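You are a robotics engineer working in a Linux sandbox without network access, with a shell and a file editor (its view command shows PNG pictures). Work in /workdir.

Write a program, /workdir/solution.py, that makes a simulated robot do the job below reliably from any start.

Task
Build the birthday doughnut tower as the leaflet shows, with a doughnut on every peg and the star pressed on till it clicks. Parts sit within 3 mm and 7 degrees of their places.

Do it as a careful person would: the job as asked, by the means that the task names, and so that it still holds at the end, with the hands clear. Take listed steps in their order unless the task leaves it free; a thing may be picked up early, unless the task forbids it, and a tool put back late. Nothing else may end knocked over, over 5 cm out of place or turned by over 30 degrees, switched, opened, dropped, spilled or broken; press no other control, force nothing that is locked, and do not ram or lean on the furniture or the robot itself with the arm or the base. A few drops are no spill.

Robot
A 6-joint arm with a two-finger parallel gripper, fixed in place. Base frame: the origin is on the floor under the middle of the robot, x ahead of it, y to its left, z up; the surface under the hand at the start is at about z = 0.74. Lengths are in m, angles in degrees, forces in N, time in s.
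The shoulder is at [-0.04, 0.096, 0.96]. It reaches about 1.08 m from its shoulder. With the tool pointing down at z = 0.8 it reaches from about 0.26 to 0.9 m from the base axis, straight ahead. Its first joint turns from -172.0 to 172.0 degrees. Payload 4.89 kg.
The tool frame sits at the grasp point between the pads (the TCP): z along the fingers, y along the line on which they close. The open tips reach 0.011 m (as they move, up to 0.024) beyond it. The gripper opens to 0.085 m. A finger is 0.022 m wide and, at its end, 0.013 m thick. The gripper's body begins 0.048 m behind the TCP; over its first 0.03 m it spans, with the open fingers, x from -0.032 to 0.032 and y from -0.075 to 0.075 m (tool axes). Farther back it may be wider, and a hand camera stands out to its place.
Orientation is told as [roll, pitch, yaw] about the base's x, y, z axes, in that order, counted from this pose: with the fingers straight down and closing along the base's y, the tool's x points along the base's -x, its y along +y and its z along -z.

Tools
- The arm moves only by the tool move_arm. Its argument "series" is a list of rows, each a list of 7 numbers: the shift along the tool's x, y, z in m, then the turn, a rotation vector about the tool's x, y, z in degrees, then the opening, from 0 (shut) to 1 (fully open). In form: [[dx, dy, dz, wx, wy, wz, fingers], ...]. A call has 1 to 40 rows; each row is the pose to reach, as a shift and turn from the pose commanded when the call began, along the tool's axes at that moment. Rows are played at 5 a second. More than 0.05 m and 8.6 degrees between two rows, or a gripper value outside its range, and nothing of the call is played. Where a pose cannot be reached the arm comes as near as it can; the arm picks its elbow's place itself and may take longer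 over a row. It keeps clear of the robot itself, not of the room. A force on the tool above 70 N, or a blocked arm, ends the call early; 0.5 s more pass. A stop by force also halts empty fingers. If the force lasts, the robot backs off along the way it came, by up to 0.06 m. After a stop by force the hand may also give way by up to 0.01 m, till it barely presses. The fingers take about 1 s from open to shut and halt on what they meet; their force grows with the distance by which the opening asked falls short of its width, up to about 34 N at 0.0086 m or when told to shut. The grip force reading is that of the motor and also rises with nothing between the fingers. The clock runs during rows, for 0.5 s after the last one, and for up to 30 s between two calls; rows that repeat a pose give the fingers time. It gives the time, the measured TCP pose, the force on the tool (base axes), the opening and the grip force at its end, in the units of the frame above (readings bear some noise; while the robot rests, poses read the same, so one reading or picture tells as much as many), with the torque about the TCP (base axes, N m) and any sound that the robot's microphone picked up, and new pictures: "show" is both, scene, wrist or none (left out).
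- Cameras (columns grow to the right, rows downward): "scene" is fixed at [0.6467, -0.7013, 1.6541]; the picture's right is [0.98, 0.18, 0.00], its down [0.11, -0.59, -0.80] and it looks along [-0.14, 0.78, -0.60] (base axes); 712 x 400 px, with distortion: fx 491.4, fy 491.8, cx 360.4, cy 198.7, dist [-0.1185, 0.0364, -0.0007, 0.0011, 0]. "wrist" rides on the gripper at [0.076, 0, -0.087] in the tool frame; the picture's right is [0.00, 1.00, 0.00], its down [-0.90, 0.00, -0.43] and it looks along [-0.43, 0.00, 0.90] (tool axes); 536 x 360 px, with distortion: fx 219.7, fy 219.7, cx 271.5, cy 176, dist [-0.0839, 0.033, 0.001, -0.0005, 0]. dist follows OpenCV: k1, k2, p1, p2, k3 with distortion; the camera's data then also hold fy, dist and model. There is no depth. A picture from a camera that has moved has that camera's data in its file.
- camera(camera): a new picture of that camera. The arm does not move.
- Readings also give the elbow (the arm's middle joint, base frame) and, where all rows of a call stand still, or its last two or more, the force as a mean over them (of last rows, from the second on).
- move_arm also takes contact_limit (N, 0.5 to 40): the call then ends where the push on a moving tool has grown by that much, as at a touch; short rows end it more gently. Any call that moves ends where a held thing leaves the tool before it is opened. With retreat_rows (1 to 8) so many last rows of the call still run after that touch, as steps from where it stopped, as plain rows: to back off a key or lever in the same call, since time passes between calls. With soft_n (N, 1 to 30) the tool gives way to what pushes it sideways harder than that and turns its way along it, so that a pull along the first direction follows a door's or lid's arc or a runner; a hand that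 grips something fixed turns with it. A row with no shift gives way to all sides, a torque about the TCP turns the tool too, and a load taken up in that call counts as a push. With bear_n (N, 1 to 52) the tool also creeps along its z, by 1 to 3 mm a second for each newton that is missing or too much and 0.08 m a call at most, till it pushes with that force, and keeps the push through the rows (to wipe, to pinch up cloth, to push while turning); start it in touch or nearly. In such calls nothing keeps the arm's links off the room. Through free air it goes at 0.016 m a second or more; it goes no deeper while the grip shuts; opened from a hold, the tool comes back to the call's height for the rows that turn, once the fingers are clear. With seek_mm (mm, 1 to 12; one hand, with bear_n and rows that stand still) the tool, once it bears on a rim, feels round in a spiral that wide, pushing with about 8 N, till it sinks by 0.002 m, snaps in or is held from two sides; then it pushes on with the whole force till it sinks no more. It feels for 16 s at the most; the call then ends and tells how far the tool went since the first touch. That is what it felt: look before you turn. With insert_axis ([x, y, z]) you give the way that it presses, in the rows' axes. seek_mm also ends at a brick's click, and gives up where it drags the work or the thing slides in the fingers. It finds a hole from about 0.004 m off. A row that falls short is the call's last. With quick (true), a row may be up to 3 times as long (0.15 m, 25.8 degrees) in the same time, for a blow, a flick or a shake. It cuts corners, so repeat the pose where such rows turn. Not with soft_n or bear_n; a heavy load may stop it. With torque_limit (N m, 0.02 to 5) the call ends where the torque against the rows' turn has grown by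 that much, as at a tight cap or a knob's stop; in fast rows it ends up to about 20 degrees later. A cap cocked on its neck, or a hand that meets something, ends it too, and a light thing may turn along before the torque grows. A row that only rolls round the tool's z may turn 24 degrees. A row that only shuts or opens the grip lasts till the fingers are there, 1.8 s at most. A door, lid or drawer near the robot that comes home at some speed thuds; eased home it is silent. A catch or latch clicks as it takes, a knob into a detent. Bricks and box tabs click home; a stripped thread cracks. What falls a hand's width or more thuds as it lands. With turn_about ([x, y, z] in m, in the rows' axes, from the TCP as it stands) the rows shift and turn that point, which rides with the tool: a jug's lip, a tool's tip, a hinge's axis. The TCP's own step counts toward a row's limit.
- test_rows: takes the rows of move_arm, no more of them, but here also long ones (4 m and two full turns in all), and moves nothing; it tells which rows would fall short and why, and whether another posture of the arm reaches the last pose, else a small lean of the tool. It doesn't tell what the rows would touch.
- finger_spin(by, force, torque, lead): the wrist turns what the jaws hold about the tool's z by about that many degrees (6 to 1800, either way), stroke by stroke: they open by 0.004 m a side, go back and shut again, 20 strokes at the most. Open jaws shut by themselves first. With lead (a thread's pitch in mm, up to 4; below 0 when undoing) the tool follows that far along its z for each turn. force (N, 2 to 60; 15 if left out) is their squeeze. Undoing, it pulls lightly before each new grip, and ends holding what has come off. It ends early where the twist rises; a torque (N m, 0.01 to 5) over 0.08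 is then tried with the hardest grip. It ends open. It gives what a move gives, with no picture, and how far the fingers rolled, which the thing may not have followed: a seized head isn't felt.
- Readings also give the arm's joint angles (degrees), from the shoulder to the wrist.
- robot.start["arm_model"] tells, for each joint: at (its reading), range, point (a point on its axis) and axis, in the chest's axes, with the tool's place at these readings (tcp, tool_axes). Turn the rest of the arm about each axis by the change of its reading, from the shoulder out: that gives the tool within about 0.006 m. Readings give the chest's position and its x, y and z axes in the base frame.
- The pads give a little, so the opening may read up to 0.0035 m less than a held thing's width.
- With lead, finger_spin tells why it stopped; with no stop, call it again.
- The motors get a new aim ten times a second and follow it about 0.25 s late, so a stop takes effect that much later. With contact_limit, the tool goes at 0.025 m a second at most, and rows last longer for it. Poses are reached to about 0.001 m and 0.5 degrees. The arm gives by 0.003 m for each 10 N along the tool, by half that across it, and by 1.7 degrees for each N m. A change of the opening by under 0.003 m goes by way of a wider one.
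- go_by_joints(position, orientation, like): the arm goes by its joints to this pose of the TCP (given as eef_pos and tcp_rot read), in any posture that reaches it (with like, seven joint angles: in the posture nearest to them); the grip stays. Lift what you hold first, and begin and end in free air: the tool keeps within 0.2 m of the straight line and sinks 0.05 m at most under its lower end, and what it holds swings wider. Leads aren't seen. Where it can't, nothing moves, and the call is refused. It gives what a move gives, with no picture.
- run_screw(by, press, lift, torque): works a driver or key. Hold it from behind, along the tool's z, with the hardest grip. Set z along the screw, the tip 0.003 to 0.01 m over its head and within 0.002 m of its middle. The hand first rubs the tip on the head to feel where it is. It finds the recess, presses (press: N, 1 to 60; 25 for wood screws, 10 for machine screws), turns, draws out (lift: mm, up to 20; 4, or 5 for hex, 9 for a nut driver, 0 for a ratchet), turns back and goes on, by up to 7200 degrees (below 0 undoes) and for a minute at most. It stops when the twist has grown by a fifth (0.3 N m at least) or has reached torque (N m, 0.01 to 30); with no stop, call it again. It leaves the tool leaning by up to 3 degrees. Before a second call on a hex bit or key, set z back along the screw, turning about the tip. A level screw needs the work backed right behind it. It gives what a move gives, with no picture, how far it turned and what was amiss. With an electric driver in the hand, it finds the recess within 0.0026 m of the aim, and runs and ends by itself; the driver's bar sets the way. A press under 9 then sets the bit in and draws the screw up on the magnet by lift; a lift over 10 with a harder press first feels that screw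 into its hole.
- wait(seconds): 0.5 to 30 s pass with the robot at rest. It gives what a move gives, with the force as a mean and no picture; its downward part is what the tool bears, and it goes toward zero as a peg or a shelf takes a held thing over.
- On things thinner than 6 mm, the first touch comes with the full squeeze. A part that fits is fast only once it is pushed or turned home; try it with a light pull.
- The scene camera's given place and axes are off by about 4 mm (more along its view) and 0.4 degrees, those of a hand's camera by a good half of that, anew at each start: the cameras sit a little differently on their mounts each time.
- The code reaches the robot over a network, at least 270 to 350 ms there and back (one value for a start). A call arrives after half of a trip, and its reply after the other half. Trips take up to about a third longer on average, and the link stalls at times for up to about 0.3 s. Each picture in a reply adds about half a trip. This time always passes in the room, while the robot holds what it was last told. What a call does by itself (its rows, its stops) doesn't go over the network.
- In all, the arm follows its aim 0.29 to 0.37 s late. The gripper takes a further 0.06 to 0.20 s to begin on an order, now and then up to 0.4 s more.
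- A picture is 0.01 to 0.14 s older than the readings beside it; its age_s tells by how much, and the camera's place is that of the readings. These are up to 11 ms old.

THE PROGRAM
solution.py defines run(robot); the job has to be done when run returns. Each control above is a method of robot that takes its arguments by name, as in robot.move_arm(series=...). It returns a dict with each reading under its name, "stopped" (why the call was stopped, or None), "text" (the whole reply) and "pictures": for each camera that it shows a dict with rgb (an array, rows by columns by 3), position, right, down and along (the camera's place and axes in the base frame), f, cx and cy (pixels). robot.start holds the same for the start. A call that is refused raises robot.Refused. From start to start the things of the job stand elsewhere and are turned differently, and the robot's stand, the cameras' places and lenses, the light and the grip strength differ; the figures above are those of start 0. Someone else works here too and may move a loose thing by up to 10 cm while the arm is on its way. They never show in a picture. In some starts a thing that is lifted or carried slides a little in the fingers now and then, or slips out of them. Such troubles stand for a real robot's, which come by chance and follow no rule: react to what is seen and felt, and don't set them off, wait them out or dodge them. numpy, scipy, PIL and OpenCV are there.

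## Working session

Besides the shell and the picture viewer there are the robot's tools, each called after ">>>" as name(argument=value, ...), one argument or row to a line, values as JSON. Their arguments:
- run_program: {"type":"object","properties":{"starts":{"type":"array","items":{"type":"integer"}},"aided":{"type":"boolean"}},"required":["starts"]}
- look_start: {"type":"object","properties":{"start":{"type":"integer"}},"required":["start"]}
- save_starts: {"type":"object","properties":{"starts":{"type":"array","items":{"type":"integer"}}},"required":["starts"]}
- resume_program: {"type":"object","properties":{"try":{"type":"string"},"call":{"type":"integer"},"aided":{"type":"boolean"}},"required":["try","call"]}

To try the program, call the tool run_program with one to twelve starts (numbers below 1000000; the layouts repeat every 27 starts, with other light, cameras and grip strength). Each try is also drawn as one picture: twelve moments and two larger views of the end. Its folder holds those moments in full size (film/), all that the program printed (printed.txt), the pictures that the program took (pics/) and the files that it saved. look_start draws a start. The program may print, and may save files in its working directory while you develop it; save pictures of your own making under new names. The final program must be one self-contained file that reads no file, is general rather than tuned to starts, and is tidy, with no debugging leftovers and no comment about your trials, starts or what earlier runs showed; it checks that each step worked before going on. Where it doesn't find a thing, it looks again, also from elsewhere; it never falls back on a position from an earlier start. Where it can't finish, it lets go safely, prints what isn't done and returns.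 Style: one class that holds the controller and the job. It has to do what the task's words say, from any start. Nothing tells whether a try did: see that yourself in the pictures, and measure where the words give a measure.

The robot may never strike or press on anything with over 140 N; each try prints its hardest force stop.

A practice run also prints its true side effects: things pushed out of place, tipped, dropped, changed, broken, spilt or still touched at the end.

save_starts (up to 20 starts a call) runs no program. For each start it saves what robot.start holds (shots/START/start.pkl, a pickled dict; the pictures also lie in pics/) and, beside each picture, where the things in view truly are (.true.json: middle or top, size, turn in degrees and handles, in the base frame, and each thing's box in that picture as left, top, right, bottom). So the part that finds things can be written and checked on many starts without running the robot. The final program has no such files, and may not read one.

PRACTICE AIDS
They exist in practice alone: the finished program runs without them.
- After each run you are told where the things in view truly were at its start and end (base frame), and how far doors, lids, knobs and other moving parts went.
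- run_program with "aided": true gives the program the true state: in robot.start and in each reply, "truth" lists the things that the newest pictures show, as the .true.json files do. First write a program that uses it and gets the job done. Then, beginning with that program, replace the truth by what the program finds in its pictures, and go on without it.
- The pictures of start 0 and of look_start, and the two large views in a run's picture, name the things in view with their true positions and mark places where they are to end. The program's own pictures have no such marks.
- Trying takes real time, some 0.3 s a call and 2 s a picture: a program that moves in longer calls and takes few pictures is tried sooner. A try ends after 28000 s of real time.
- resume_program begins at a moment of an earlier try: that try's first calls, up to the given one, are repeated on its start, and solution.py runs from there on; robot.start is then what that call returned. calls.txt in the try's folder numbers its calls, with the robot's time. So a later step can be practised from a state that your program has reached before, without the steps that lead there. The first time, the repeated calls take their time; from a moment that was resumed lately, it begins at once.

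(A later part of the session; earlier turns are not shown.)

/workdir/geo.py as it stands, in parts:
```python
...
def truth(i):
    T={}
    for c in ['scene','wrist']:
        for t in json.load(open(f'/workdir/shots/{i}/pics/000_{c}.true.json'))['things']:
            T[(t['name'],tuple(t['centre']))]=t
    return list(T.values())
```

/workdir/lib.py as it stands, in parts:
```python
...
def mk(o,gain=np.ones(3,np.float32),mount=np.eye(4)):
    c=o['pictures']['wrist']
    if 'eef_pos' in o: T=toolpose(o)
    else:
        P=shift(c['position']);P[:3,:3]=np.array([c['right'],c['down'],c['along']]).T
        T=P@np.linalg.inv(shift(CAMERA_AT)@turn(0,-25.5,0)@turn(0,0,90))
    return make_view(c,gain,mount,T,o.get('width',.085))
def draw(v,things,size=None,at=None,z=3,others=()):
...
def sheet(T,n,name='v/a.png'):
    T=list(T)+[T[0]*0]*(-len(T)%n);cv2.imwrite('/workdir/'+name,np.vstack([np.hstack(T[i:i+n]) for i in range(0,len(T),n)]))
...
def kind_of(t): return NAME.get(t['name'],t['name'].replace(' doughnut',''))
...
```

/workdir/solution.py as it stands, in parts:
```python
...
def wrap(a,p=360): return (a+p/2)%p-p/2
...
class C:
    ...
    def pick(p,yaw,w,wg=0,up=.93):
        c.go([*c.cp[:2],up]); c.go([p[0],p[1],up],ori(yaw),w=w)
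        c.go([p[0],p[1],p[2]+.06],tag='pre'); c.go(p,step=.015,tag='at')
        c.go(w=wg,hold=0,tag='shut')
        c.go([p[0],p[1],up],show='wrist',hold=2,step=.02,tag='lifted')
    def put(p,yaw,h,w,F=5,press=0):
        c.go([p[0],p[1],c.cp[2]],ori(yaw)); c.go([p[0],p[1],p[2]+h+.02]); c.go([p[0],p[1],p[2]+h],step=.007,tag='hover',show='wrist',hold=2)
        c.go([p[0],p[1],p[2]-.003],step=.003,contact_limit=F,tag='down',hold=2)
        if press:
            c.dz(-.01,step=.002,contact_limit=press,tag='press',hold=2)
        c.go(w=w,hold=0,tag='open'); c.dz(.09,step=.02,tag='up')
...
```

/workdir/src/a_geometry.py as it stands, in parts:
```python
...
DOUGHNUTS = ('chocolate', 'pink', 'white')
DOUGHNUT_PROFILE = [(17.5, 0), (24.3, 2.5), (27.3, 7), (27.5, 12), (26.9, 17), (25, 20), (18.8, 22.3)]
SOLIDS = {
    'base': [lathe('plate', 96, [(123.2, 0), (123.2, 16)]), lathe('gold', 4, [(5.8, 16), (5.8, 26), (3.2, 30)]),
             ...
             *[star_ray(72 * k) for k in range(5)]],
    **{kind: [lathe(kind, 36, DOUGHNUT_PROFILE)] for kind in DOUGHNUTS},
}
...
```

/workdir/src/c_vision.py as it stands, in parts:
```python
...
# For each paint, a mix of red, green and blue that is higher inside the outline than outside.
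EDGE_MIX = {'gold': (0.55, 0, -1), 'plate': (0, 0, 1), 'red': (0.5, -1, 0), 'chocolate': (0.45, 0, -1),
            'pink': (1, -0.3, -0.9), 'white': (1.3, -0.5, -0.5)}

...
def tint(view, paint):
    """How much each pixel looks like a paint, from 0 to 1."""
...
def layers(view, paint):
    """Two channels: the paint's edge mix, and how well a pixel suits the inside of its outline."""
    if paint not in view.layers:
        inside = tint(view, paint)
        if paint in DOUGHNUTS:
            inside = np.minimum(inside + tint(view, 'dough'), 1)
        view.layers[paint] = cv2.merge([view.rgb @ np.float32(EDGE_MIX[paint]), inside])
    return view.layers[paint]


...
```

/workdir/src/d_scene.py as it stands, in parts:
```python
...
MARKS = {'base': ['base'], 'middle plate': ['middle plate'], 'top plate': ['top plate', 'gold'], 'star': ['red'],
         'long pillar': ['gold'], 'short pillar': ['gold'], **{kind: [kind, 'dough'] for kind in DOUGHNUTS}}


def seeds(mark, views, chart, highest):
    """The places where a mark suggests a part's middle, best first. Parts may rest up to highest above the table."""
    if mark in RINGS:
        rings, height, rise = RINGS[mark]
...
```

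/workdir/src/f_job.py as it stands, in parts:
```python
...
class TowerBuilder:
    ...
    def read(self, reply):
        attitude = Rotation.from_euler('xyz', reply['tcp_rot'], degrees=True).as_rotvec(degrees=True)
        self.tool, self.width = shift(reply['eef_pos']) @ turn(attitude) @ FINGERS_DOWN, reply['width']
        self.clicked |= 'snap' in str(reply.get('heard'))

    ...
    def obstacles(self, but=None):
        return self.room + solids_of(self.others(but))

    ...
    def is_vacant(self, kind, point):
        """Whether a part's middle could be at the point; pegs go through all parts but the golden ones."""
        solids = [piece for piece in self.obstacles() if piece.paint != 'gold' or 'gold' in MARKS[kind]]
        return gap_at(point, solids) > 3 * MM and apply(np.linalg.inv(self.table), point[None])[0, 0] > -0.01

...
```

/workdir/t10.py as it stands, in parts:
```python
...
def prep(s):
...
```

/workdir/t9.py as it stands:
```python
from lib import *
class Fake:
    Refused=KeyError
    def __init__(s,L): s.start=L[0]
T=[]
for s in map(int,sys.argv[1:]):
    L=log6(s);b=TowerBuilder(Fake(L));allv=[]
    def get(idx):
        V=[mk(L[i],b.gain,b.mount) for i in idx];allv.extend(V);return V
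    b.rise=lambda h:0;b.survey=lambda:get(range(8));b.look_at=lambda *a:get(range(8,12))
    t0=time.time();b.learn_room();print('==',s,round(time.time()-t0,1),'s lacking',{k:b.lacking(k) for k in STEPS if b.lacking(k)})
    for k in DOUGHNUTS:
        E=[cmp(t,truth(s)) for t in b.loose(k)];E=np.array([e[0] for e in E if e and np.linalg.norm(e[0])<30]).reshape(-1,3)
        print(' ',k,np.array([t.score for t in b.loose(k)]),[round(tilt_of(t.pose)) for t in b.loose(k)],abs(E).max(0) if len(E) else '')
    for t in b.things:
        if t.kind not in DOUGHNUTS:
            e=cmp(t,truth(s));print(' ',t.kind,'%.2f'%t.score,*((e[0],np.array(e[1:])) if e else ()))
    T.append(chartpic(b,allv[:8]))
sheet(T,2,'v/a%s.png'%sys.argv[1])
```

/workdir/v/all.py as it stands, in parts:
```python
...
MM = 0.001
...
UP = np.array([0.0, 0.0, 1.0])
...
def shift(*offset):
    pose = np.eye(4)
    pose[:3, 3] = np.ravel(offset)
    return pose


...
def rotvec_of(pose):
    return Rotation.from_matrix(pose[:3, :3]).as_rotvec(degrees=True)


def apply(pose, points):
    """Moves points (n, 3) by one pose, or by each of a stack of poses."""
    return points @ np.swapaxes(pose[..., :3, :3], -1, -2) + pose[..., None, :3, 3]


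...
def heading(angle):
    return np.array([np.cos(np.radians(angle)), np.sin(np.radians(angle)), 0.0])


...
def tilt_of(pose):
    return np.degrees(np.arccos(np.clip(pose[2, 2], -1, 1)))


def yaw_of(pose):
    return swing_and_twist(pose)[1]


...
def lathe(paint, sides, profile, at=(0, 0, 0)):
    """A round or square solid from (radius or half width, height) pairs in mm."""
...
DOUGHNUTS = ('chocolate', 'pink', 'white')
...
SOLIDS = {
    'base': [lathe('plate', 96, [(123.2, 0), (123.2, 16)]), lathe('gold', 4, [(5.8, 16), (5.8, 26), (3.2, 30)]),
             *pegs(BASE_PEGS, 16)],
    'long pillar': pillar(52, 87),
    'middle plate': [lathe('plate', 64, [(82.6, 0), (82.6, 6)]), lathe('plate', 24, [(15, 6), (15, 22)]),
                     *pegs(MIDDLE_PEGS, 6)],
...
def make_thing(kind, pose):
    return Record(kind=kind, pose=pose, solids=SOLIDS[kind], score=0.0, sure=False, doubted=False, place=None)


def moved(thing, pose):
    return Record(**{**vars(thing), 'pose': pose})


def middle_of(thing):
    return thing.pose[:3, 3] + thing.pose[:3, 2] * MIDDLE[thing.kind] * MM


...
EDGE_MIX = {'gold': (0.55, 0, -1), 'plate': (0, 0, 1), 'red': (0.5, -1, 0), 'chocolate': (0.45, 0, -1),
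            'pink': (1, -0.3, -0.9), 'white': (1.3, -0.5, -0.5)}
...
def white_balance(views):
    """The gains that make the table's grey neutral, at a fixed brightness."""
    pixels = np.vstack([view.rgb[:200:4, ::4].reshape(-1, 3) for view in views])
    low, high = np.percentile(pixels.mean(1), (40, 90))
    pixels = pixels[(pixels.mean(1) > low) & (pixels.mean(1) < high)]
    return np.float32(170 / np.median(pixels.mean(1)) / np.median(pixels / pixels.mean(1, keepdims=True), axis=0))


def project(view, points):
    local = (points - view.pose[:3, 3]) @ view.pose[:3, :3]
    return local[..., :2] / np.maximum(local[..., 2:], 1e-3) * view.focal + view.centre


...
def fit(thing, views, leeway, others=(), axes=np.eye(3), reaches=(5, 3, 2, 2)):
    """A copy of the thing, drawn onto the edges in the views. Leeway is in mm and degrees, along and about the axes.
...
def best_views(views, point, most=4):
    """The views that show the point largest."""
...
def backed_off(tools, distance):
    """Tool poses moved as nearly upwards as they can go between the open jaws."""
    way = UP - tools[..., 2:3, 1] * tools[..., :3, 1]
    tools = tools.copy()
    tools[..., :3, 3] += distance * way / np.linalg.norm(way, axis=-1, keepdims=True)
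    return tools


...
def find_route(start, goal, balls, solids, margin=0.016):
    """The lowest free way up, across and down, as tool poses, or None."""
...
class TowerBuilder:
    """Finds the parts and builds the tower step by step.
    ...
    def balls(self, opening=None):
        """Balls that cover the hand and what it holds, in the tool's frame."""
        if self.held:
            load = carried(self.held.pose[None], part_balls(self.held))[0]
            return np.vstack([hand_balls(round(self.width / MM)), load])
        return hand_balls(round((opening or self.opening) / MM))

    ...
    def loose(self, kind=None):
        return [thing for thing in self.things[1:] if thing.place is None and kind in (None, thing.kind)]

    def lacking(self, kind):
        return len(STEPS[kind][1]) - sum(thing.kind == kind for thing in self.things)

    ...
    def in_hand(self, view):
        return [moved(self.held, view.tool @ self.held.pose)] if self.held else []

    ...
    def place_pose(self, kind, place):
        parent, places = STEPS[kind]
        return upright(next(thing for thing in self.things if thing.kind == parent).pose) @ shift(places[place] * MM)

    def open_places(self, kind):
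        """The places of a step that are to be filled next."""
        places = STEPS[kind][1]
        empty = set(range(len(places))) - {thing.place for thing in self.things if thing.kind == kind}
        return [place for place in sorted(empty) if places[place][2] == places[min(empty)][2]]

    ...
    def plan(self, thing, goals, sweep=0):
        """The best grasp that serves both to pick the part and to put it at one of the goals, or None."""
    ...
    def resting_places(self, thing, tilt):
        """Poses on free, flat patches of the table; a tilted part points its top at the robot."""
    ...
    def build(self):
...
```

View /workdir/v/a.png

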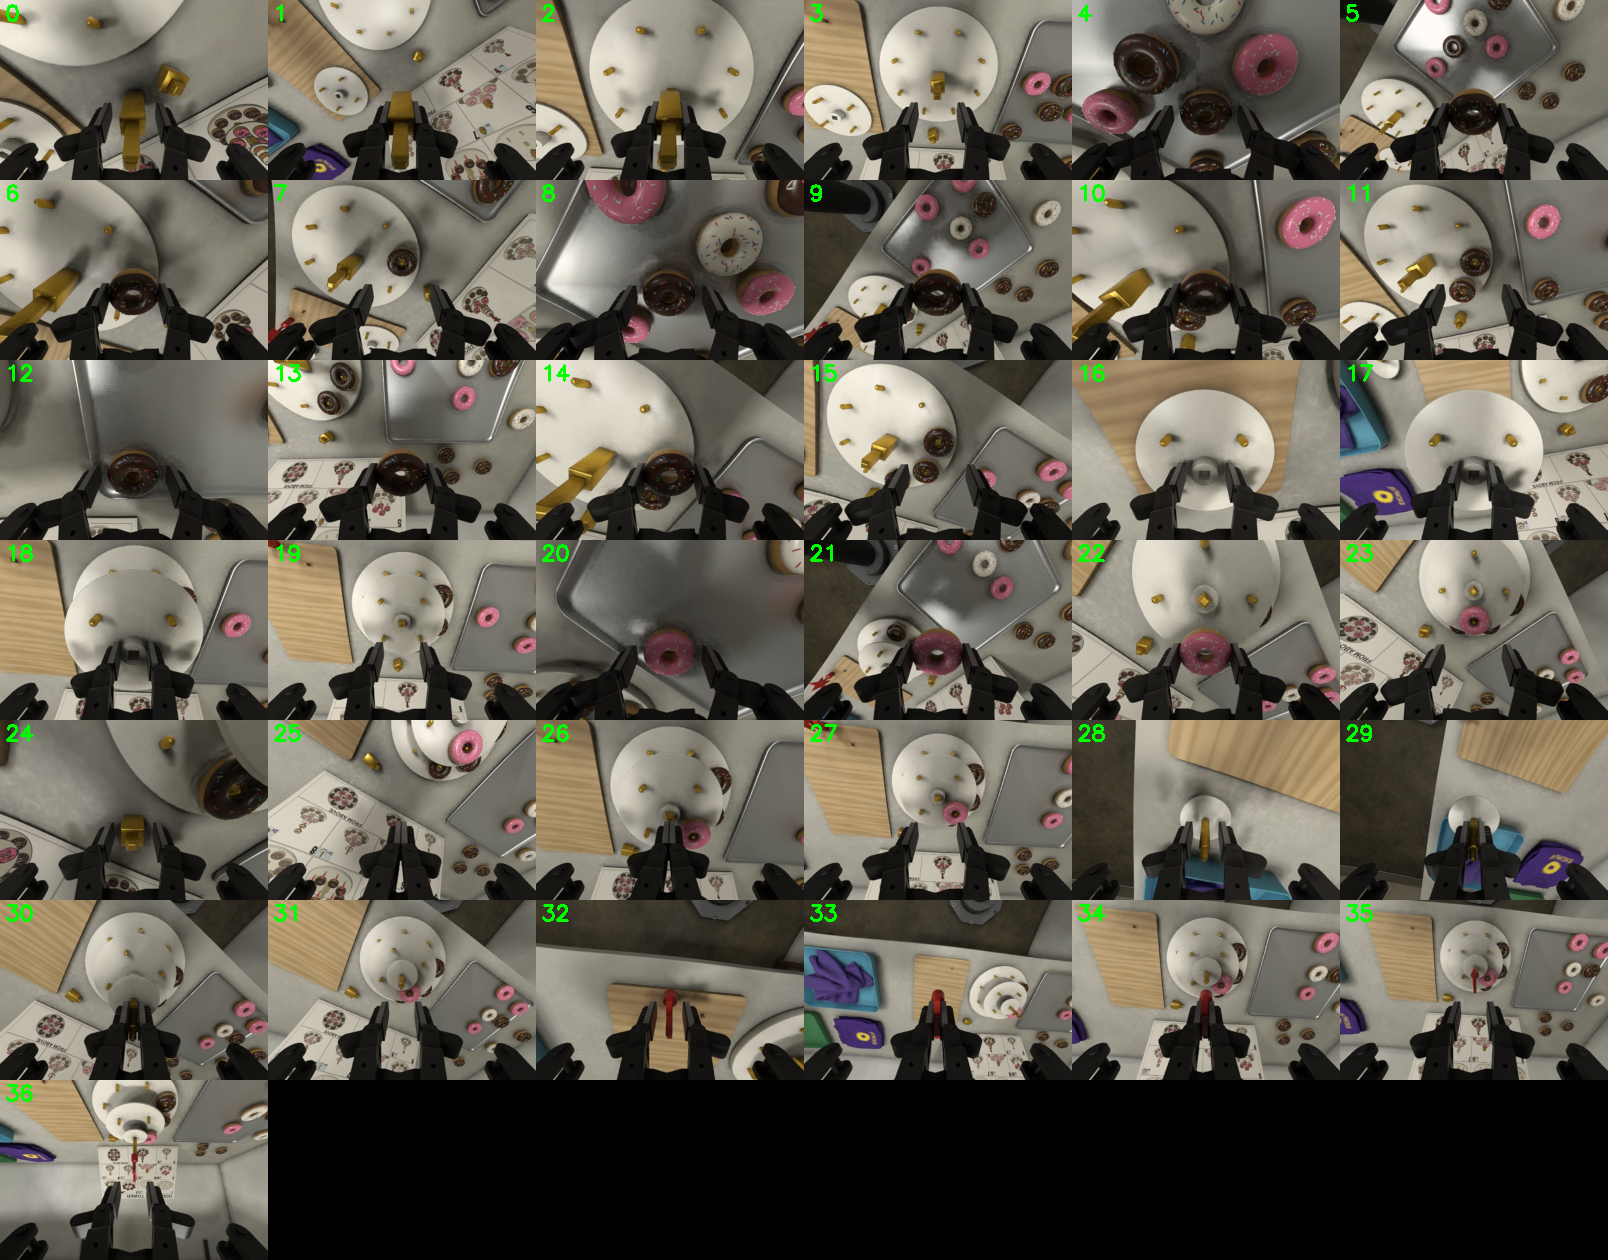

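```bash
cd /workdir; cat > t11.py <<'EOF'
from lib import *
L=pickle.load(open('runs/007_start0/log.pkl','rb'));m=np.load('m0.npy')
g=white_balance([mk(L[i]) for i in (1,5,9,13,21,33)]);V=[mk(o,g,m) for o in L];print(g)
T=[]
P=[(4,'chocolate',(.247,.654,.744)),(4,'chocolate',(.194,.602,.744)),(4,'pink',(.194,.706,.744)),(4,'pink',(.247,.549,.744)),(8,'white',(.142,.654,.744)),(8,'pink',(.194,.706,.744)),(12,'chocolate',(.351,.654,.744)),(20,'pink',(.247,.549,.744))]
for i,k,p in P:
    t=make_thing(k,shift(p));v=V[i]
    v2=Record(**vars(v));v2.rgb=255*(v.rgb/255).clip(0,1)**.6
    im=draw(v2,[t],None,z=3)
    for z,c in ((9,(0,0,255)),(12,(255,0,0))):
        for q in project(v,apply(t.pose,np.array([heading(a)*27.5+UP*z for a in range(0,360,6)])*MM)): cv2.circle(im,tuple(((q+.5)*3-.5).round().astype(int)),1,c,-1)
    T.append(cv2.getRectSubPix(im,(420,420),tuple(map(float,(project(v,middle_of(t))+.5)*3))))
sheet(T,4)
EOF
python t11.py
```

```text
[1.36 1.39 1.53]
```

View /workdir/v/a.png

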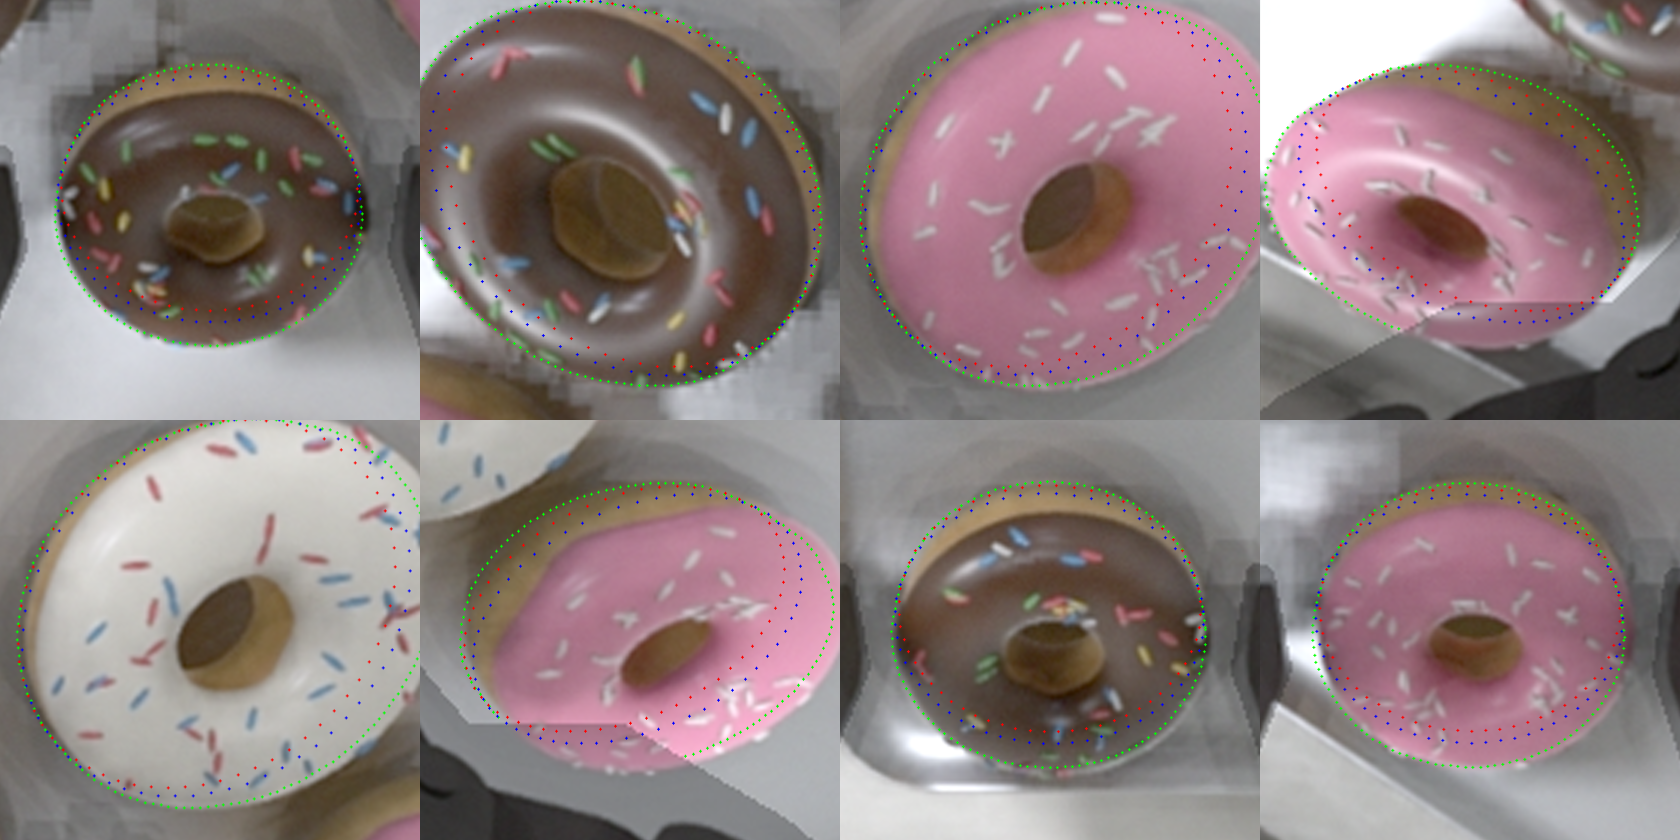

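```bash
cd /workdir; cat > t12.py <<'EOF'
from t10 import *
import lib
B={s:prep(s) for s in (1,5,8,11,13,18,20,24)}
def ev(name,kinds=DOUGHNUTS):
    for k in kinds:
        R=[]
        for s,(b,V) in B.items():
            for v in V: v.layers={}
            T=truth(s)
            pts=[np.array([*t['centre'][:2],t['foot_top_z'][0]]) for t in T if kind_of(t)==k and t['tilt']==0]
            known=bool(pts)
            if not pts: pts=[t.pose[:3,3] for t in b.loose(k)]
            for p in pts:
                t=make_thing(k,shift(p+[.002,-.002,.002]));vs=best_views(V[:12],middle_of(t))
                f=fit(t,vs,(5,5,5,10,10,10));l=fit(t,vs,(5,5,5,0,0,0))
                R.append([*(l.pose[:3,3]-p)*1000,tilt_of(f.pose),l.score,f.score-l.score])
        R=np.array(R);print(name,k,len(R),'mean',R.mean(0),'rms',np.sqrt((R[:,:3]**2).mean(0)),'max',abs(R).max(0),'min score %.2f'%R[:,4].min())
ev('old')
for z in (14,15,16):
  for k in DOUGHNUTS:
    SOLIDS[k]=[lathe('dough',36,[(17.5,0),(24.3,2.5),(27.3,7),(27.5,12),(27.2,z)]),lathe(k,36,[(27.2,z),(26.9,17),(25,20),(18.8,22.3)])]
  EDGE_MIX.update(dough=(.8,0,-1),chocolate=(.3,-.8,-.3),pink=(.6,-1,.3),white=(-.3,.3,.6))
  ev('two%d'%z)
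EOF
python t12.py
```

```text
old chocolate 63 mean [ 0.41 -0.79  0.46  7.53  0.72  0.05] rms [0.92 1.49 1.1 ] max [ 2.24  3.46  3.66 15.3   0.83  0.19] min score 0.55
old pink 25 mean [ 0.51 -0.35  1.06  2.09  0.82  0.  ] rms [0.95 1.01 1.33] max [2.23 2.52 2.7  3.83 0.9  0.02] min score 0.75
old white 16 mean [ 0.33  0.02 -0.32  5.05  0.91  0.02] rms [0.79 0.39 1.11] max [ 2.53  0.93  3.84 14.01  0.96  0.06] min score 0.84
two14 chocolate 63 mean [0.4  0.07 0.44 2.8  0.76 0.01] rms [0.86 0.8  0.85] max [1.76 1.93 2.81 4.9  0.85 0.06] min score 0.64
two14 pink 25 mean [ 0.36 -0.02  1.17  1.76  0.82  0.01] rms [0.81 0.82 1.28] max [1.82 1.69 2.05 3.34 0.85 0.04] min score 0.80
two14 white 16 mean [ 0.19  0.63 -0.81  4.29  0.8  -0.  ] rms [0.85 0.9  1.21] max [2.3  1.48 3.35 6.46 0.89 0.07] min score 0.71
two15 chocolate 63 mean [ 0.38 -0.22  0.56  1.83  0.77  0.  ] rms [0.84 0.93 0.96] max [1.74 2.02 2.77 4.45 0.84 0.04] min score 0.68
two15 pink 25 mean [ 0.41 -0.34  1.21  1.18  0.82  0.  ] rms [0.86 0.94 1.33] max [1.93 2.59 2.23 2.98 0.86 0.02] min score 0.80
two15 white 16 mean [ 0.17  0.5  -0.73  2.98  0.82 -0.01] rms [0.8  0.75 1.15] max [2.32 1.17 3.32 5.04 0.89 0.04] min score 0.77
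two16 chocolate 63 mean [ 0.37 -0.5   0.57  1.31  0.77  0.  ] rms [0.85 1.13 1.04] max [1.81 2.78 3.04 3.46 0.85 0.02] min score 0.68
two16 pink 25 mean [ 0.45 -0.58  1.11  1.61  0.82  0.01] rms [0.93 1.1  1.27] max [2.26 3.27 2.32 3.61 0.86 0.01] min score 0.78
two16 white 16 mean [ 0.16  0.33 -0.75  1.82  0.83 -0.01] rms [0.76 0.63 1.16] max [2.37 1.13 3.38 3.6  0.89 0.03] min score 0.78
```

```bash
cd /workdir; python - <<'EOF'
p='/workdir/src/a_geometry.py';s=open(p).read()
s=s.replace("DOUGHNUT_PROFILE = [(17.5, 0), (24.3, 2.5), (27.3, 7), (27.5, 12), (26.9, 17), (25, 20), (18.8, 22.3)]\n","DOUGH = lathe('dough', 36, [(17.5, 0), (24.3, 2.5), (27.3, 7), (27.5, 12), (27.2, 15)])\n")
s=s.replace("**{kind: [lathe(kind, 36, DOUGHNUT_PROFILE)] for kind in DOUGHNUTS},","**{kind: [DOUGH, lathe(kind, 36, [(27.2, 15), (26.9, 17), (25, 20), (18.8, 22.3)])] for kind in DOUGHNUTS},")
open(p,'w').write(s)
p='/workdir/src/c_vision.py';s=open(p).read()
s=s.replace("""'red': (0.5, -1, 0), 'chocolate': (0.45, 0, -1),
            'pink': (1, -0.3, -0.9), 'white': (1.3, -0.5, -0.5)}""","""'red': (0.5, -1, 0), 'dough': (0.8, 0, -1),
            'chocolate': (0.3, -0.8, -0.3), 'pink': (0.6, -1, 0.3), 'white': (-0.3, 0.3, 0.6)}""")
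s=s.replace("""        inside = tint(view, paint)
        if paint in DOUGHNUTS:
            inside = np.minimum(inside + tint(view, 'dough'), 1)
        view.layers[paint] = cv2.merge([view.rgb @ np.float32(EDGE_MIX[paint]), inside])""","""        view.layers[paint] = cv2.merge([view.rgb @ np.float32(EDGE_MIX[paint]), tint(view, paint)])""")
open(p,'w').write(s)
p='/workdir/src/f_job.py';s=open(p).read()
s=s.replace('''        """Whether a part's middle could be at the point; pegs go through all parts but the golden ones."""
        solids = [piece for piece in self.obstacles() if piece.paint != 'gold' or 'gold' in MARKS[kind]]
''','''        """Whether the point is on the table and not taken by anything that could be mistaken for such a part."""
        solids = [piece for piece in self.obstacles() if piece.paint in (None, *LOOKALIKES[kind])]
''')
open(p,'w').write(s)
p='/workdir/src/d_scene.py';s=open(p).read()
s=s.replace('''for kind in DOUGHNUTS}}

''','''for kind in DOUGHNUTS}}
LOOKALIKES = {'middle plate': ['plate'], 'top plate': ['gold', 'plate', 'white', 'dough'], 'star': ['red', 'pink'],
              'long pillar': ['gold', 'dough'], 'short pillar': ['gold', 'dough'],
              'chocolate': ['dough', *DOUGHNUTS], 'pink': ['dough', 'red', *DOUGHNUTS], 'white': ['dough', 'plate', *DOUGHNUTS]}

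''',1)
open(p,'w').write(s)
EOF
rm v/b*.pkl; ls runs/007_start0 runs/007_start0/pics | head -30; head -5 runs/007_start0/calls.txt | cut -c1-300; df -h . | tail -1; python t9.py 1 20 | cut -c1-120
```

```text
runs/007_start0:
calls.txt
film
film.png
log.pkl
pics
printed.txt
solution.py

runs/007_start0/pics:
000_scene.json
000_scene.png
000_wrist.json
000_wrist.png
005_wrist.json
005_wrist.png
009_wrist.json
009_wrist.png
013_wrist.json
013_wrist.png
021_wrist.json
021_wrist.png
026_wrist.json
026_wrist.png
030_wrist.json
030_wrist.png
034_wrist.json
034_wrist.png
039_wrist.json
039_wrist.png
1 1.6 s move_arm
2 3.8 s move_arm
3 5.6 s move_arm
4 7.6 s move_arm
5 9.5 s move_arm
/dev/vda        252G  1.9G   80G   3% /
== 1 41.5 s lacking {}
  chocolate [0.85 0.84 0.83 0.81 0.81 0.81 0.78 0.74] [0, 0, 0, 0, 0, 0, 0, 0] [0.62 1.51 1.02]
  pink [0.89 0.87 0.83 0.83] [0, 0, 0, 0] [1.27 0.95 1.11]
  white [0.85 0.81] [0, 0] 
  base 0.79 [0.45 0.49 0.06] [ 0.    0.   -0.07]
  middle plate 0.76 [ 0.9   0.56 -0.18] [ 0.    0.   -0.11]
  top plate 0.91 [ 0.38 -0.04  1.37] [ 0.   0.  12.7]
  long pillar 0.78 [0.35 0.37 0.19] [0.   0.   0.49]
  star 0.79
  short pillar 0.68 [ 0.06  0.62 -0.04] [89.33 90.    3.4 ]
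== 20 30.4 s lacking {}
  chocolate [0.82 0.81 0.81 0.8  0.8  0.79 0.79 0.78] [0, 0, 0, 0, 0, 0, 0, 0] [1.32 1.21 1.08]
  pink [0.87 0.86 0.85 0.83] [0, 0, 0, 0] [0.96 0.65 1.89]
  white [0.86 0.79] [0, 0] 
  base 0.77 [-0.3   0.62  0.26] [0.   0.   0.47]
  middle plate 0.64 [-0.22  0.36 -0.09] [ 0.    0.   -0.46]
  top plate 0.95 [-0.61  0.05  1.93] [  0.    0.  -16.9]
  star 0.75
  short pillar 0.62 [-0.54  0.21  0.7 ] [ 90.65  90.   -30.93]
  long pillar 0.43 [-0.55 -0.07 13.25] [ 0.    0.   -1.08]
```

```bash
cd /workdir; cat > dev_tail.py <<'EOF'


# ================================================================ DEV ONLY
import pickle, time, traceback
np.set_printoptions(precision=1, suppress=True, linewidth=200)
DEV = Record(n=0, log={}, snaps={}, out=None, truth=[], t0=time.process_time(), t=0)
NAME = {'round tower base': 'base', 'star topper': 'star'}
def say(*a):
    print('%3d %5.0f %4.0f' % (DEV.n, DEV.t, time.process_time() - DEV.t0), *a, file=DEV.out, flush=True)
def err(f, axes=np.eye(3)):
    c = [t for t in DEV.truth if NAME.get(t['name'], t['name'].replace(' doughnut', '')) == f.kind]
    if not c: return ''
    h = np.vstack([p.points for p in SOLIDS[f.kind]])[:, 2].max()
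    ctr = f.pose[:3, 3] + f.pose[:3, 2] * h / 2
    t = min(c, key=lambda t: np.linalg.norm(ctr - t['centre']))
    if np.linalg.norm(ctr - t['centre']) > .04 and f.kind in DOUGHNUTS: return ''
    return 'ERR %s tilt %.0f/%s%s' % ((ctr - t['centre']) @ axes * 1000, tilt_of(f.pose), t['tilt'], '' if SYMMETRY[f.kind] < 90 else ' yaw %.1f' % wrap(yaw_of(f.pose) - t['yaw'], 90))
class Spy:
    def __init__(s, r): s.r = r; s.start = r.start; s.Refused = r.Refused; DEV.log[0] = s.strip(r.start)
    def strip(s, o):
        return {**o, 'pictures': {k: {a: b for a, b in v.items() if a != 'rgb'} for k, v in o.get('pictures', {}).items()}}
    def __getattr__(s, name):
        def call(**k):
            o = getattr(s.r, name)(**k); DEV.n += 1; DEV.log[DEV.n] = {**s.strip(o), 'args': k}; DEV.t = o.get('t', DEV.t)
            if o.get('pictures') and 'truth' in o: DEV.truth = o['truth']['things'] if isinstance(o['truth'], dict) else o['truth']
            if o.get('heard'): say('HEARD', o['heard'])
            if o['stopped'] and 'as was asked' not in o['stopped']: say('STOPPED', o['stopped'], o['wrist_force'])
            return o
        return call
def hook(name, after=None, before=None):
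    f = getattr(TowerBuilder, name)
    def g(self, *a, **k):
        b = before(self, *a, **k) if before else None
        r = f(self, *a, **k)
        if after: after(self, r, b, *a, **k)
        return r
    setattr(TowerBuilder, name, g)
def cp(t): return t and moved(t, t.pose)
def snap(s, r, b):
    r.n = DEV.n; DEV.snaps[DEV.n] = dict(things=[cp(t) for t in s.things], held=cp(s.held), command=s.command, width=s.width, opening=s.opening, tool=s.tool)
hook('look', snap)
def stock(s, r, b, views, centre, reach, *a):
    say('stock', [v.n for v in views], centre[:2] * 1000, 'lacking', {k: s.lacking(k) for k in STEPS if s.lacking(k)})
    for t in s.things:
        if not any(t is o for o in b) and (t.kind not in DOUGHNUTS or t.score < .68 or tilt_of(t.pose) > 1 or reach < .3): say('   ', t.kind, middle_of(t) * 1000, 'tilt %.0f score %.2f' % (tilt_of(t.pose), t.score), err(t))
hook('take_stock', stock, lambda s, *a, **k: list(s.things))
hook('learn_room', lambda s, r, b: say('room', len(s.room), 'mount', s.mount[:3, 3] * 1000, rotvec_of(s.mount), s.things[0].pose[:3, 3] * 1000, '%.1f' % yaw_of(s.things[0].pose), err(s.things[0])))
def planned(s, r, b, thing, goals, *a):
    if not r: return say('plan', thing.kind, middle_of(thing) * 1000, 'NONE')
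    say('plan', thing.kind, middle_of(thing) * 1000, 'cost %.1f+%.1f+%.1f' % (r.grasp.cost, r.pick.cost, r.put.cost), 'w %.0f/%.0f/%.0f' % (r.grasp.width * 1e3, r.pick.opening * 1e3, r.put.opening * 1e3), 'tilts %.0f %.0f' % (180 - tilt_of(r.pick.tool), 180 - tilt_of(r.put.tool)), 'tcp', r.grasp.pose[:3, 3] * 1000)
hook('plan', planned)
def gripped(s, r, b, view):
    d = s.held.pose @ np.linalg.inv(b); h = s.in_hand(view)[0]
    say('  grip w %.1f' % (s.width * 1e3), 'd', (middle_of(s.held) - middle_of(moved(s.held, b))) * 1000, rotvec_of(d), 'score %.2f' % DEV.score, err(h, view.tool[:3, :3]))
hook('check_grip', gripped, lambda s, v: s.held.pose)
_fit = fit
def fit(thing, views, *a, **k):
    r = _fit(thing, views, *a, **k); DEV.score = r.score; DEV.last = (thing, r); return r
hook('check_tower', lambda s, r, b, v: say('  tower', r, 'score %.2f' % DEV.score, (DEV.last[1].pose - DEV.last[0].pose)[:2, 3] * 1000))
hook('locate_tower', lambda s, r, b, *a: say('  LOCATE', 'score %.2f' % DEV.score, (DEV.last[1].pose - DEV.last[0].pose)[:2, 3] * 1000, (s.things[0].pose - b)[:2, 3] * 1000, err(s.things[0])), lambda s, *a: s.things[0].pose)
hook('lower', lambda s, r, b, goal, touch: say('  lower %d N: %.1f' % (touch, r * 1000), (s.tool @ s.held.pose - goal)[:2, 3] * 1000, DEV.log[DEV.n]['wrist_force']))
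def sat(s, r, b, thing, place, tol):
    e = np.linalg.inv(s.place_pose(thing.kind, place)) @ thing.pose
    if np.linalg.norm(e[:3, 3]) < .02: say('  sits', r, thing.kind, place, e[:3, 3] * 1000, 'tilt %.0f yaw %.1f score %.2f' % (tilt_of(e), wrap(yaw_of(e), 90), thing.score), err(thing))
hook('sits_at', sat)
hook('confirm', lambda s, r, b, thing, views, tol: r or say('  NOT CONFIRMED', thing.kind, 'score %.2f' % DEV.score))
def slid(s, goal, step=.01, touch=None):
    if touch == 4: say('  standoff score %.2f' % DEV.score, (middle_of(DEV.last[1]) - middle_of(DEV.last[0])) * 1000, err(DEV.last[1]))
hook('slide', None, slid)
_print = print
def print(*a, **k):
    if 'file' not in k: say('PRINT', *a, '(last fit %.2f %s)' % (DEV.score, (middle_of(DEV.last[1]) - middle_of(DEV.last[0])) * 1000))
    _print(*a, **k)
def run(robot):
    DEV.out = open('dev.txt', 'w'); b = TowerBuilder(Spy(robot))
    try: b.build()
    except Exception: say(traceback.format_exc()); _print(traceback.format_exc()[-600:])
    say('END')
    pickle.dump(dict(log=DEV.log, snaps=DEV.snaps, state={k: v for k, v in vars(b).items() if k != 'robot'}), open('dev.pkl', 'wb'))
EOF
cat > mk.sh <<'EOF'
#!/bin/bash
cd /workdir
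cat src/[a-f]_*.py > solution.py
[ "$1" != final ] && cat dev_tail.py >> solution.py
python -m py_compile solution.py && wc -l solution.py
EOF
chmod +x mk.sh; ./mk.sh
cat > t13.py <<'EOF'
from t10 import *
for s in map(int,sys.argv[1:]):
    b,V=prep(s);print('==',s)
    for kind in STEPS:
        for t in sorted(b.loose(kind), key=lambda thing: np.linalg.norm(middle_of(thing) - SHOULDER)):
            t0=time.time();pl=b.open_places(kind);goals=[b.place_pose(kind,p) for p in pl]
            r=b.plan(t,goals,105*(kind=='top plate'))
            if r:
                t1=time.time();a=backed_off(r.pick.tool,.025);h=shift(0,0,(ENTRY[kind]+10)*MM)@r.put.tool
                b.held=moved(t,np.linalg.inv(r.grasp.pose));b.width=r.grasp.width
                rt=find_route(a,h,b.balls(),b.obstacles(t));b.held=None
                print(kind,'%.1f+%.1f+%.1f'%(r.grasp.cost,r.pick.cost,r.put.cost),'w %.0f/%.0f/%.0f' % (r.grasp.width * 1e3, r.pick.opening * 1e3, r.put.opening * 1e3), 'tilts %.0f %.0f' % (180 - tilt_of(r.pick.tool), 180 - tilt_of(r.put.tool)),'%.1fs'%(t1-t0),'route',None if rt is None else (len(rt),round(rt[:,2,3].max(),2)),'%.1fs'%(time.time()-t1))
                t.place=pl[r.put.index];t.pose=goals[r.put.index]@r.put.spin
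            else:
                print(kind,'NONE %.1fs'%(time.time()-t0),end=' ')
                for tilt in (0,LYING.get(kind,0)):
                    rs=b.resting_places(t,tilt);r=b.plan(t,rs);print(tilt,len(rs),r and round(r.cost,1),end='; ')
                print();t.place=pl[0];t.pose=goals[0]
EOF
export OMP_NUM_THREADS=1; (python t13.py 1 13 > v/o1.txt 2>&1 &  python t13.py 11 24 > v/o2.txt 2>&1; wait); cat v/o1.txt v/o2.txt
```

```text
1540 solution.py
== 1
long pillar 0.0+0.0+0.0 w 24/40/33 tilts 0 0 0.1s route (21, np.float64(0.85)) 0.4s
chocolate 0.5+0.1+0.0 w 55/71/64 tilts 0 0 2.0s route (11, np.float64(0.83)) 0.3s
chocolate 0.5+0.1+0.0 w 55/71/64 tilts 0 0 1.8s route (38, np.float64(0.83)) 0.6s
chocolate 0.0+0.1+0.5 w 55/71/64 tilts 0 0 0.9s route (15, np.float64(0.83)) 0.3s
chocolate 0.5+0.1+0.0 w 55/71/64 tilts 0 0 1.7s route (22, np.float64(0.83)) 0.3s
chocolate 0.5+0.0+0.1 w 55/71/64 tilts 0 0 2.1s route (12, np.float64(0.83)) 0.3s
chocolate 0.0+0.0+0.5 w 55/71/64 tilts 0 0 0.7s route (35, np.float64(0.89)) 1.9s
chocolate 0.0+0.0+0.6 w 55/71/64 tilts 0 0 0.7s route (27, np.float64(0.83)) 0.7s
chocolate 1.7+0.8+0.7 w 55/71/64 tilts 22 22 3.0s route (35, np.float64(0.85)) 1.0s
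middle plate 0.0+0.0+0.0 w 30/46/39 tilts 0 0 0.2s route (18, np.float64(0.93)) 1.0s
pink 0.0+0.2+0.5 w 55/71/64 tilts 0 0 0.7s route (32, np.float64(0.89)) 0.6s
pink 0.5+0.0+0.0 w 55/71/64 tilts 0 0 0.8s route (20, np.float64(0.89)) 0.3s
pink 0.8+0.4+0.4 w 55/71/64 tilts 7 8 1.5s route (43, np.float64(1.03)) 3.7s
pink 1.0+0.8+0.8 w 55/71/64 tilts 15 15 4.9s route (47, np.float64(1.01)) 3.3s
short pillar 2.6+3.6+1.8 w 24/40/33 tilts 22 68 1.0s route (28, np.float64(0.92)) 1.3s
top plate 0.0+0.0+0.1 w 10/26/19 tilts 0 0 0.1s route (17, np.float64(0.96)) 0.4s
white 0.0+0.0+0.5 w 55/71/64 tilts 0 0 0.3s route (20, np.float64(1.01)) 0.9s
white 0.0+0.0+0.3 w 55/71/64 tilts 0 0 0.1s route (20, np.float64(1.02)) 0.3s
star NONE 1.8s 0 4 None; 100 4 8.0; 
== 13
long pillar NONE 1.1s 0 4 None; 90 4 6.5; 
chocolate 0.5+0.6+0.0 w 55/71/64 tilts 4 0 3.3s route (13, np.float64(0.83)) 0.3s
chocolate 0.0+0.1+0.5 w 55/71/64 tilts 0 0 1.2s route (27, np.float64(0.83)) 0.5s
chocolate 0.0+0.0+0.5 w 55/71/64 tilts 0 0 0.8s route (33, np.float64(0.85)) 0.8s
chocolate 0.0+0.1+0.5 w 55/71/64 tilts 0 0 0.8s route (15, np.float64(0.83)) 0.3s
chocolate 0.0+0.0+0.5 w 55/71/64 tilts 0 0 0.8s route (14, np.float64(0.83)) 0.3s
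chocolate 0.0+0.1+0.5 w 55/71/64 tilts 0 0 0.8s route (19, np.float64(0.83)) 0.3s
chocolate 0.0+0.0+0.5 w 55/71/64 tilts 0 0 0.5s route (26, np.float64(0.83)) 0.4s
chocolate 1.0+0.1+0.9 w 55/71/64 tilts 15 15 2.5s route (25, np.float64(0.83)) 0.3s
middle plate 0.0+0.0+0.1 w 30/46/39 tilts 0 0 0.1s route (34, np.float64(0.91)) 0.6s
pink 0.0+0.1+0.5 w 55/71/64 tilts 0 0 0.7s route (23, np.float64(0.89)) 0.5s
pink 0.0+0.0+0.5 w 55/71/64 tilts 0 0 0.9s route (18, np.float64(0.89)) 0.4s
pink 0.0+0.0+0.6 w 55/71/64 tilts 0 0 0.4s route (22, np.float64(0.89)) 0.4s
pink 1.9+0.3+0.9 w 55/71/64 tilts 30 30 2.7s route (27, np.float64(0.91)) 0.8s
short pillar 0.4+0.1+0.0 w 24/40/33 tilts 0 0 0.1s route (33, np.float64(0.91)) 0.6s
top plate 0.0+0.2+0.1 w 10/26/19 tilts 26 0 0.1s route (31, np.float64(0.98)) 0.9s
white 0.0+0.0+0.5 w 55/71/64 tilts 0 0 0.3s route (34, np.float64(0.99)) 0.6s
white 0.0+0.0+0.3 w 55/71/64 tilts 0 0 0.1s route (26, np.float64(1.0)) 0.1s
star 0.0+0.2+0.6 w 6/22/15 tilts 0 0 0.0s route (26, np.float64(1.03)) 0.4s
== 11
long pillar 0.0+0.1+0.0 w 24/40/33 tilts 0 0 0.1s route (25, np.float64(0.85)) 0.4s
chocolate 0.0+0.1+0.5 w 55/71/64 tilts 0 0 1.0s route (17, np.float64(0.83)) 0.3s
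chocolate 0.0+0.1+0.5 w 55/71/64 tilts 0 0 1.1s route (26, np.float64(0.83)) 0.6s
chocolate 0.0+0.1+0.5 w 55/71/64 tilts 0 0 1.2s route (34, np.float64(0.89)) 1.6s
chocolate 0.0+0.0+0.5 w 55/71/64 tilts 0 0 0.9s route (25, np.float64(0.85)) 0.6s
chocolate 0.0+0.2+0.5 w 55/71/64 tilts 0 0 0.7s route (17, np.float64(0.83)) 0.3s
chocolate 0.0+0.0+0.5 w 55/71/64 tilts 0 0 0.7s route (19, np.float64(0.83)) 0.3s
chocolate 0.8+0.6+0.4 w 55/71/64 tilts 7 8 2.2s route (43, np.float64(0.97)) 3.7s
chocolate 1.7+0.7+0.8 w 55/71/64 tilts 22 22 3.0s route (22, np.float64(0.83)) 0.4s
middle plate 0.0+0.0+0.1 w 30/46/39 tilts 0 0 0.2s route (22, np.float64(0.93)) 0.9s
pink 0.0+0.1+0.5 w 55/71/64 tilts 0 0 0.9s route (23, np.float64(0.89)) 0.5s
pink 0.0+0.0+0.5 w 55/71/64 tilts 0 0 0.8s route (17, np.float64(0.89)) 0.4s
pink 0.0+0.0+0.6 w 55/71/64 tilts 0 0 1.2s route (15, np.float64(0.89)) 0.6s
pink 0.8+0.1+0.4 w 55/71/64 tilts 8 8 1.3s route (62, np.float64(1.14)) 8.5s
short pillar NONE 0.8s 0 4 None; 90 4 5.0; 
top plate 0.0+0.2+0.1 w 10/26/19 tilts 25 0 0.1s route (21, np.float64(0.96)) 0.4s
white 0.0+0.0+0.5 w 55/71/64 tilts 0 0 0.3s route (38, np.float64(0.99)) 0.8s
white 0.0+0.0+0.3 w 55/71/64 tilts 0 0 0.1s route (25, np.float64(1.02)) 0.4s
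star 0.0+0.2+0.6 w 6/22/15 tilts 0 0 0.2s route (29, np.float64(1.03)) 0.5s
== 24
long pillar 2.6+1.9+0.9 w 24/40/33 tilts 27 52 3.4s route (22, np.float64(0.86)) 0.9s
chocolate 0.5+0.0+0.0 w 55/71/64 tilts 0 0 2.5s route (14, np.float64(0.83)) 0.4s
chocolate 0.0+0.1+0.5 w 55/71/64 tilts 0 0 1.4s route (27, np.float64(0.83)) 0.4s
chocolate 0.0+0.1+0.5 w 55/71/64 tilts 0 0 1.1s route (29, np.float64(0.85)) 0.9s
chocolate 0.0+0.1+0.5 w 55/71/64 tilts 0 0 1.0s route (18, np.float64(0.83)) 0.4s
chocolate 0.0+0.1+0.5 w 55/71/64 tilts 0 0 1.2s route (12, np.float64(0.83)) 0.3s
chocolate 0.8+0.0+0.3 w 55/71/64 tilts 7 8 3.2s route (18, np.float64(0.83)) 0.4s
chocolate 1.0+0.2+0.9 w 55/71/64 tilts 15 15 2.2s route (26, np.float64(0.83)) 0.4s
chocolate 2.4+2.1+1.7 w 55/71/64 tilts 45 45 4.0s route (42, np.float64(0.93)) 2.9s
middle plate 0.0+0.0+0.1 w 30/46/39 tilts 0 0 0.1s route (18, np.float64(0.93)) 0.7s
pink 0.0+0.2+0.5 w 55/71/64 tilts 0 0 0.8s route (32, np.float64(0.89)) 0.7s
pink 0.5+0.0+0.0 w 55/71/64 tilts 0 0 1.2s route (20, np.float64(0.89)) 0.4s
pink 0.0+0.0+0.6 w 55/71/64 tilts 0 0 0.7s route (17, np.float64(0.89)) 0.4s
pink 0.0+0.0+0.6 w 55/71/64 tilts 0 0 0.7s route (21, np.float64(0.91)) 1.0s
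short pillar 0.4+0.0+0.0 w 24/40/33 tilts 0 0 0.1s route (27, np.float64(0.91)) 0.5s
top plate 0.0+0.0+0.1 w 10/26/19 tilts 0 0 0.1s route (23, np.float64(0.96)) 0.6s
white 0.0+0.0+0.5 w 55/71/64 tilts 0 0 0.3s route (35, np.float64(0.99)) 0.9s
white 0.8+0.1+0.1 w 55/71/64 tilts 7 8 0.9s route (50, np.float64(1.14)) 8.0s
star 0.0+0.2+0.6 w 6/22/15 tilts 0 0 0.1s route (23, np.float64(1.03)) 0.6s
```

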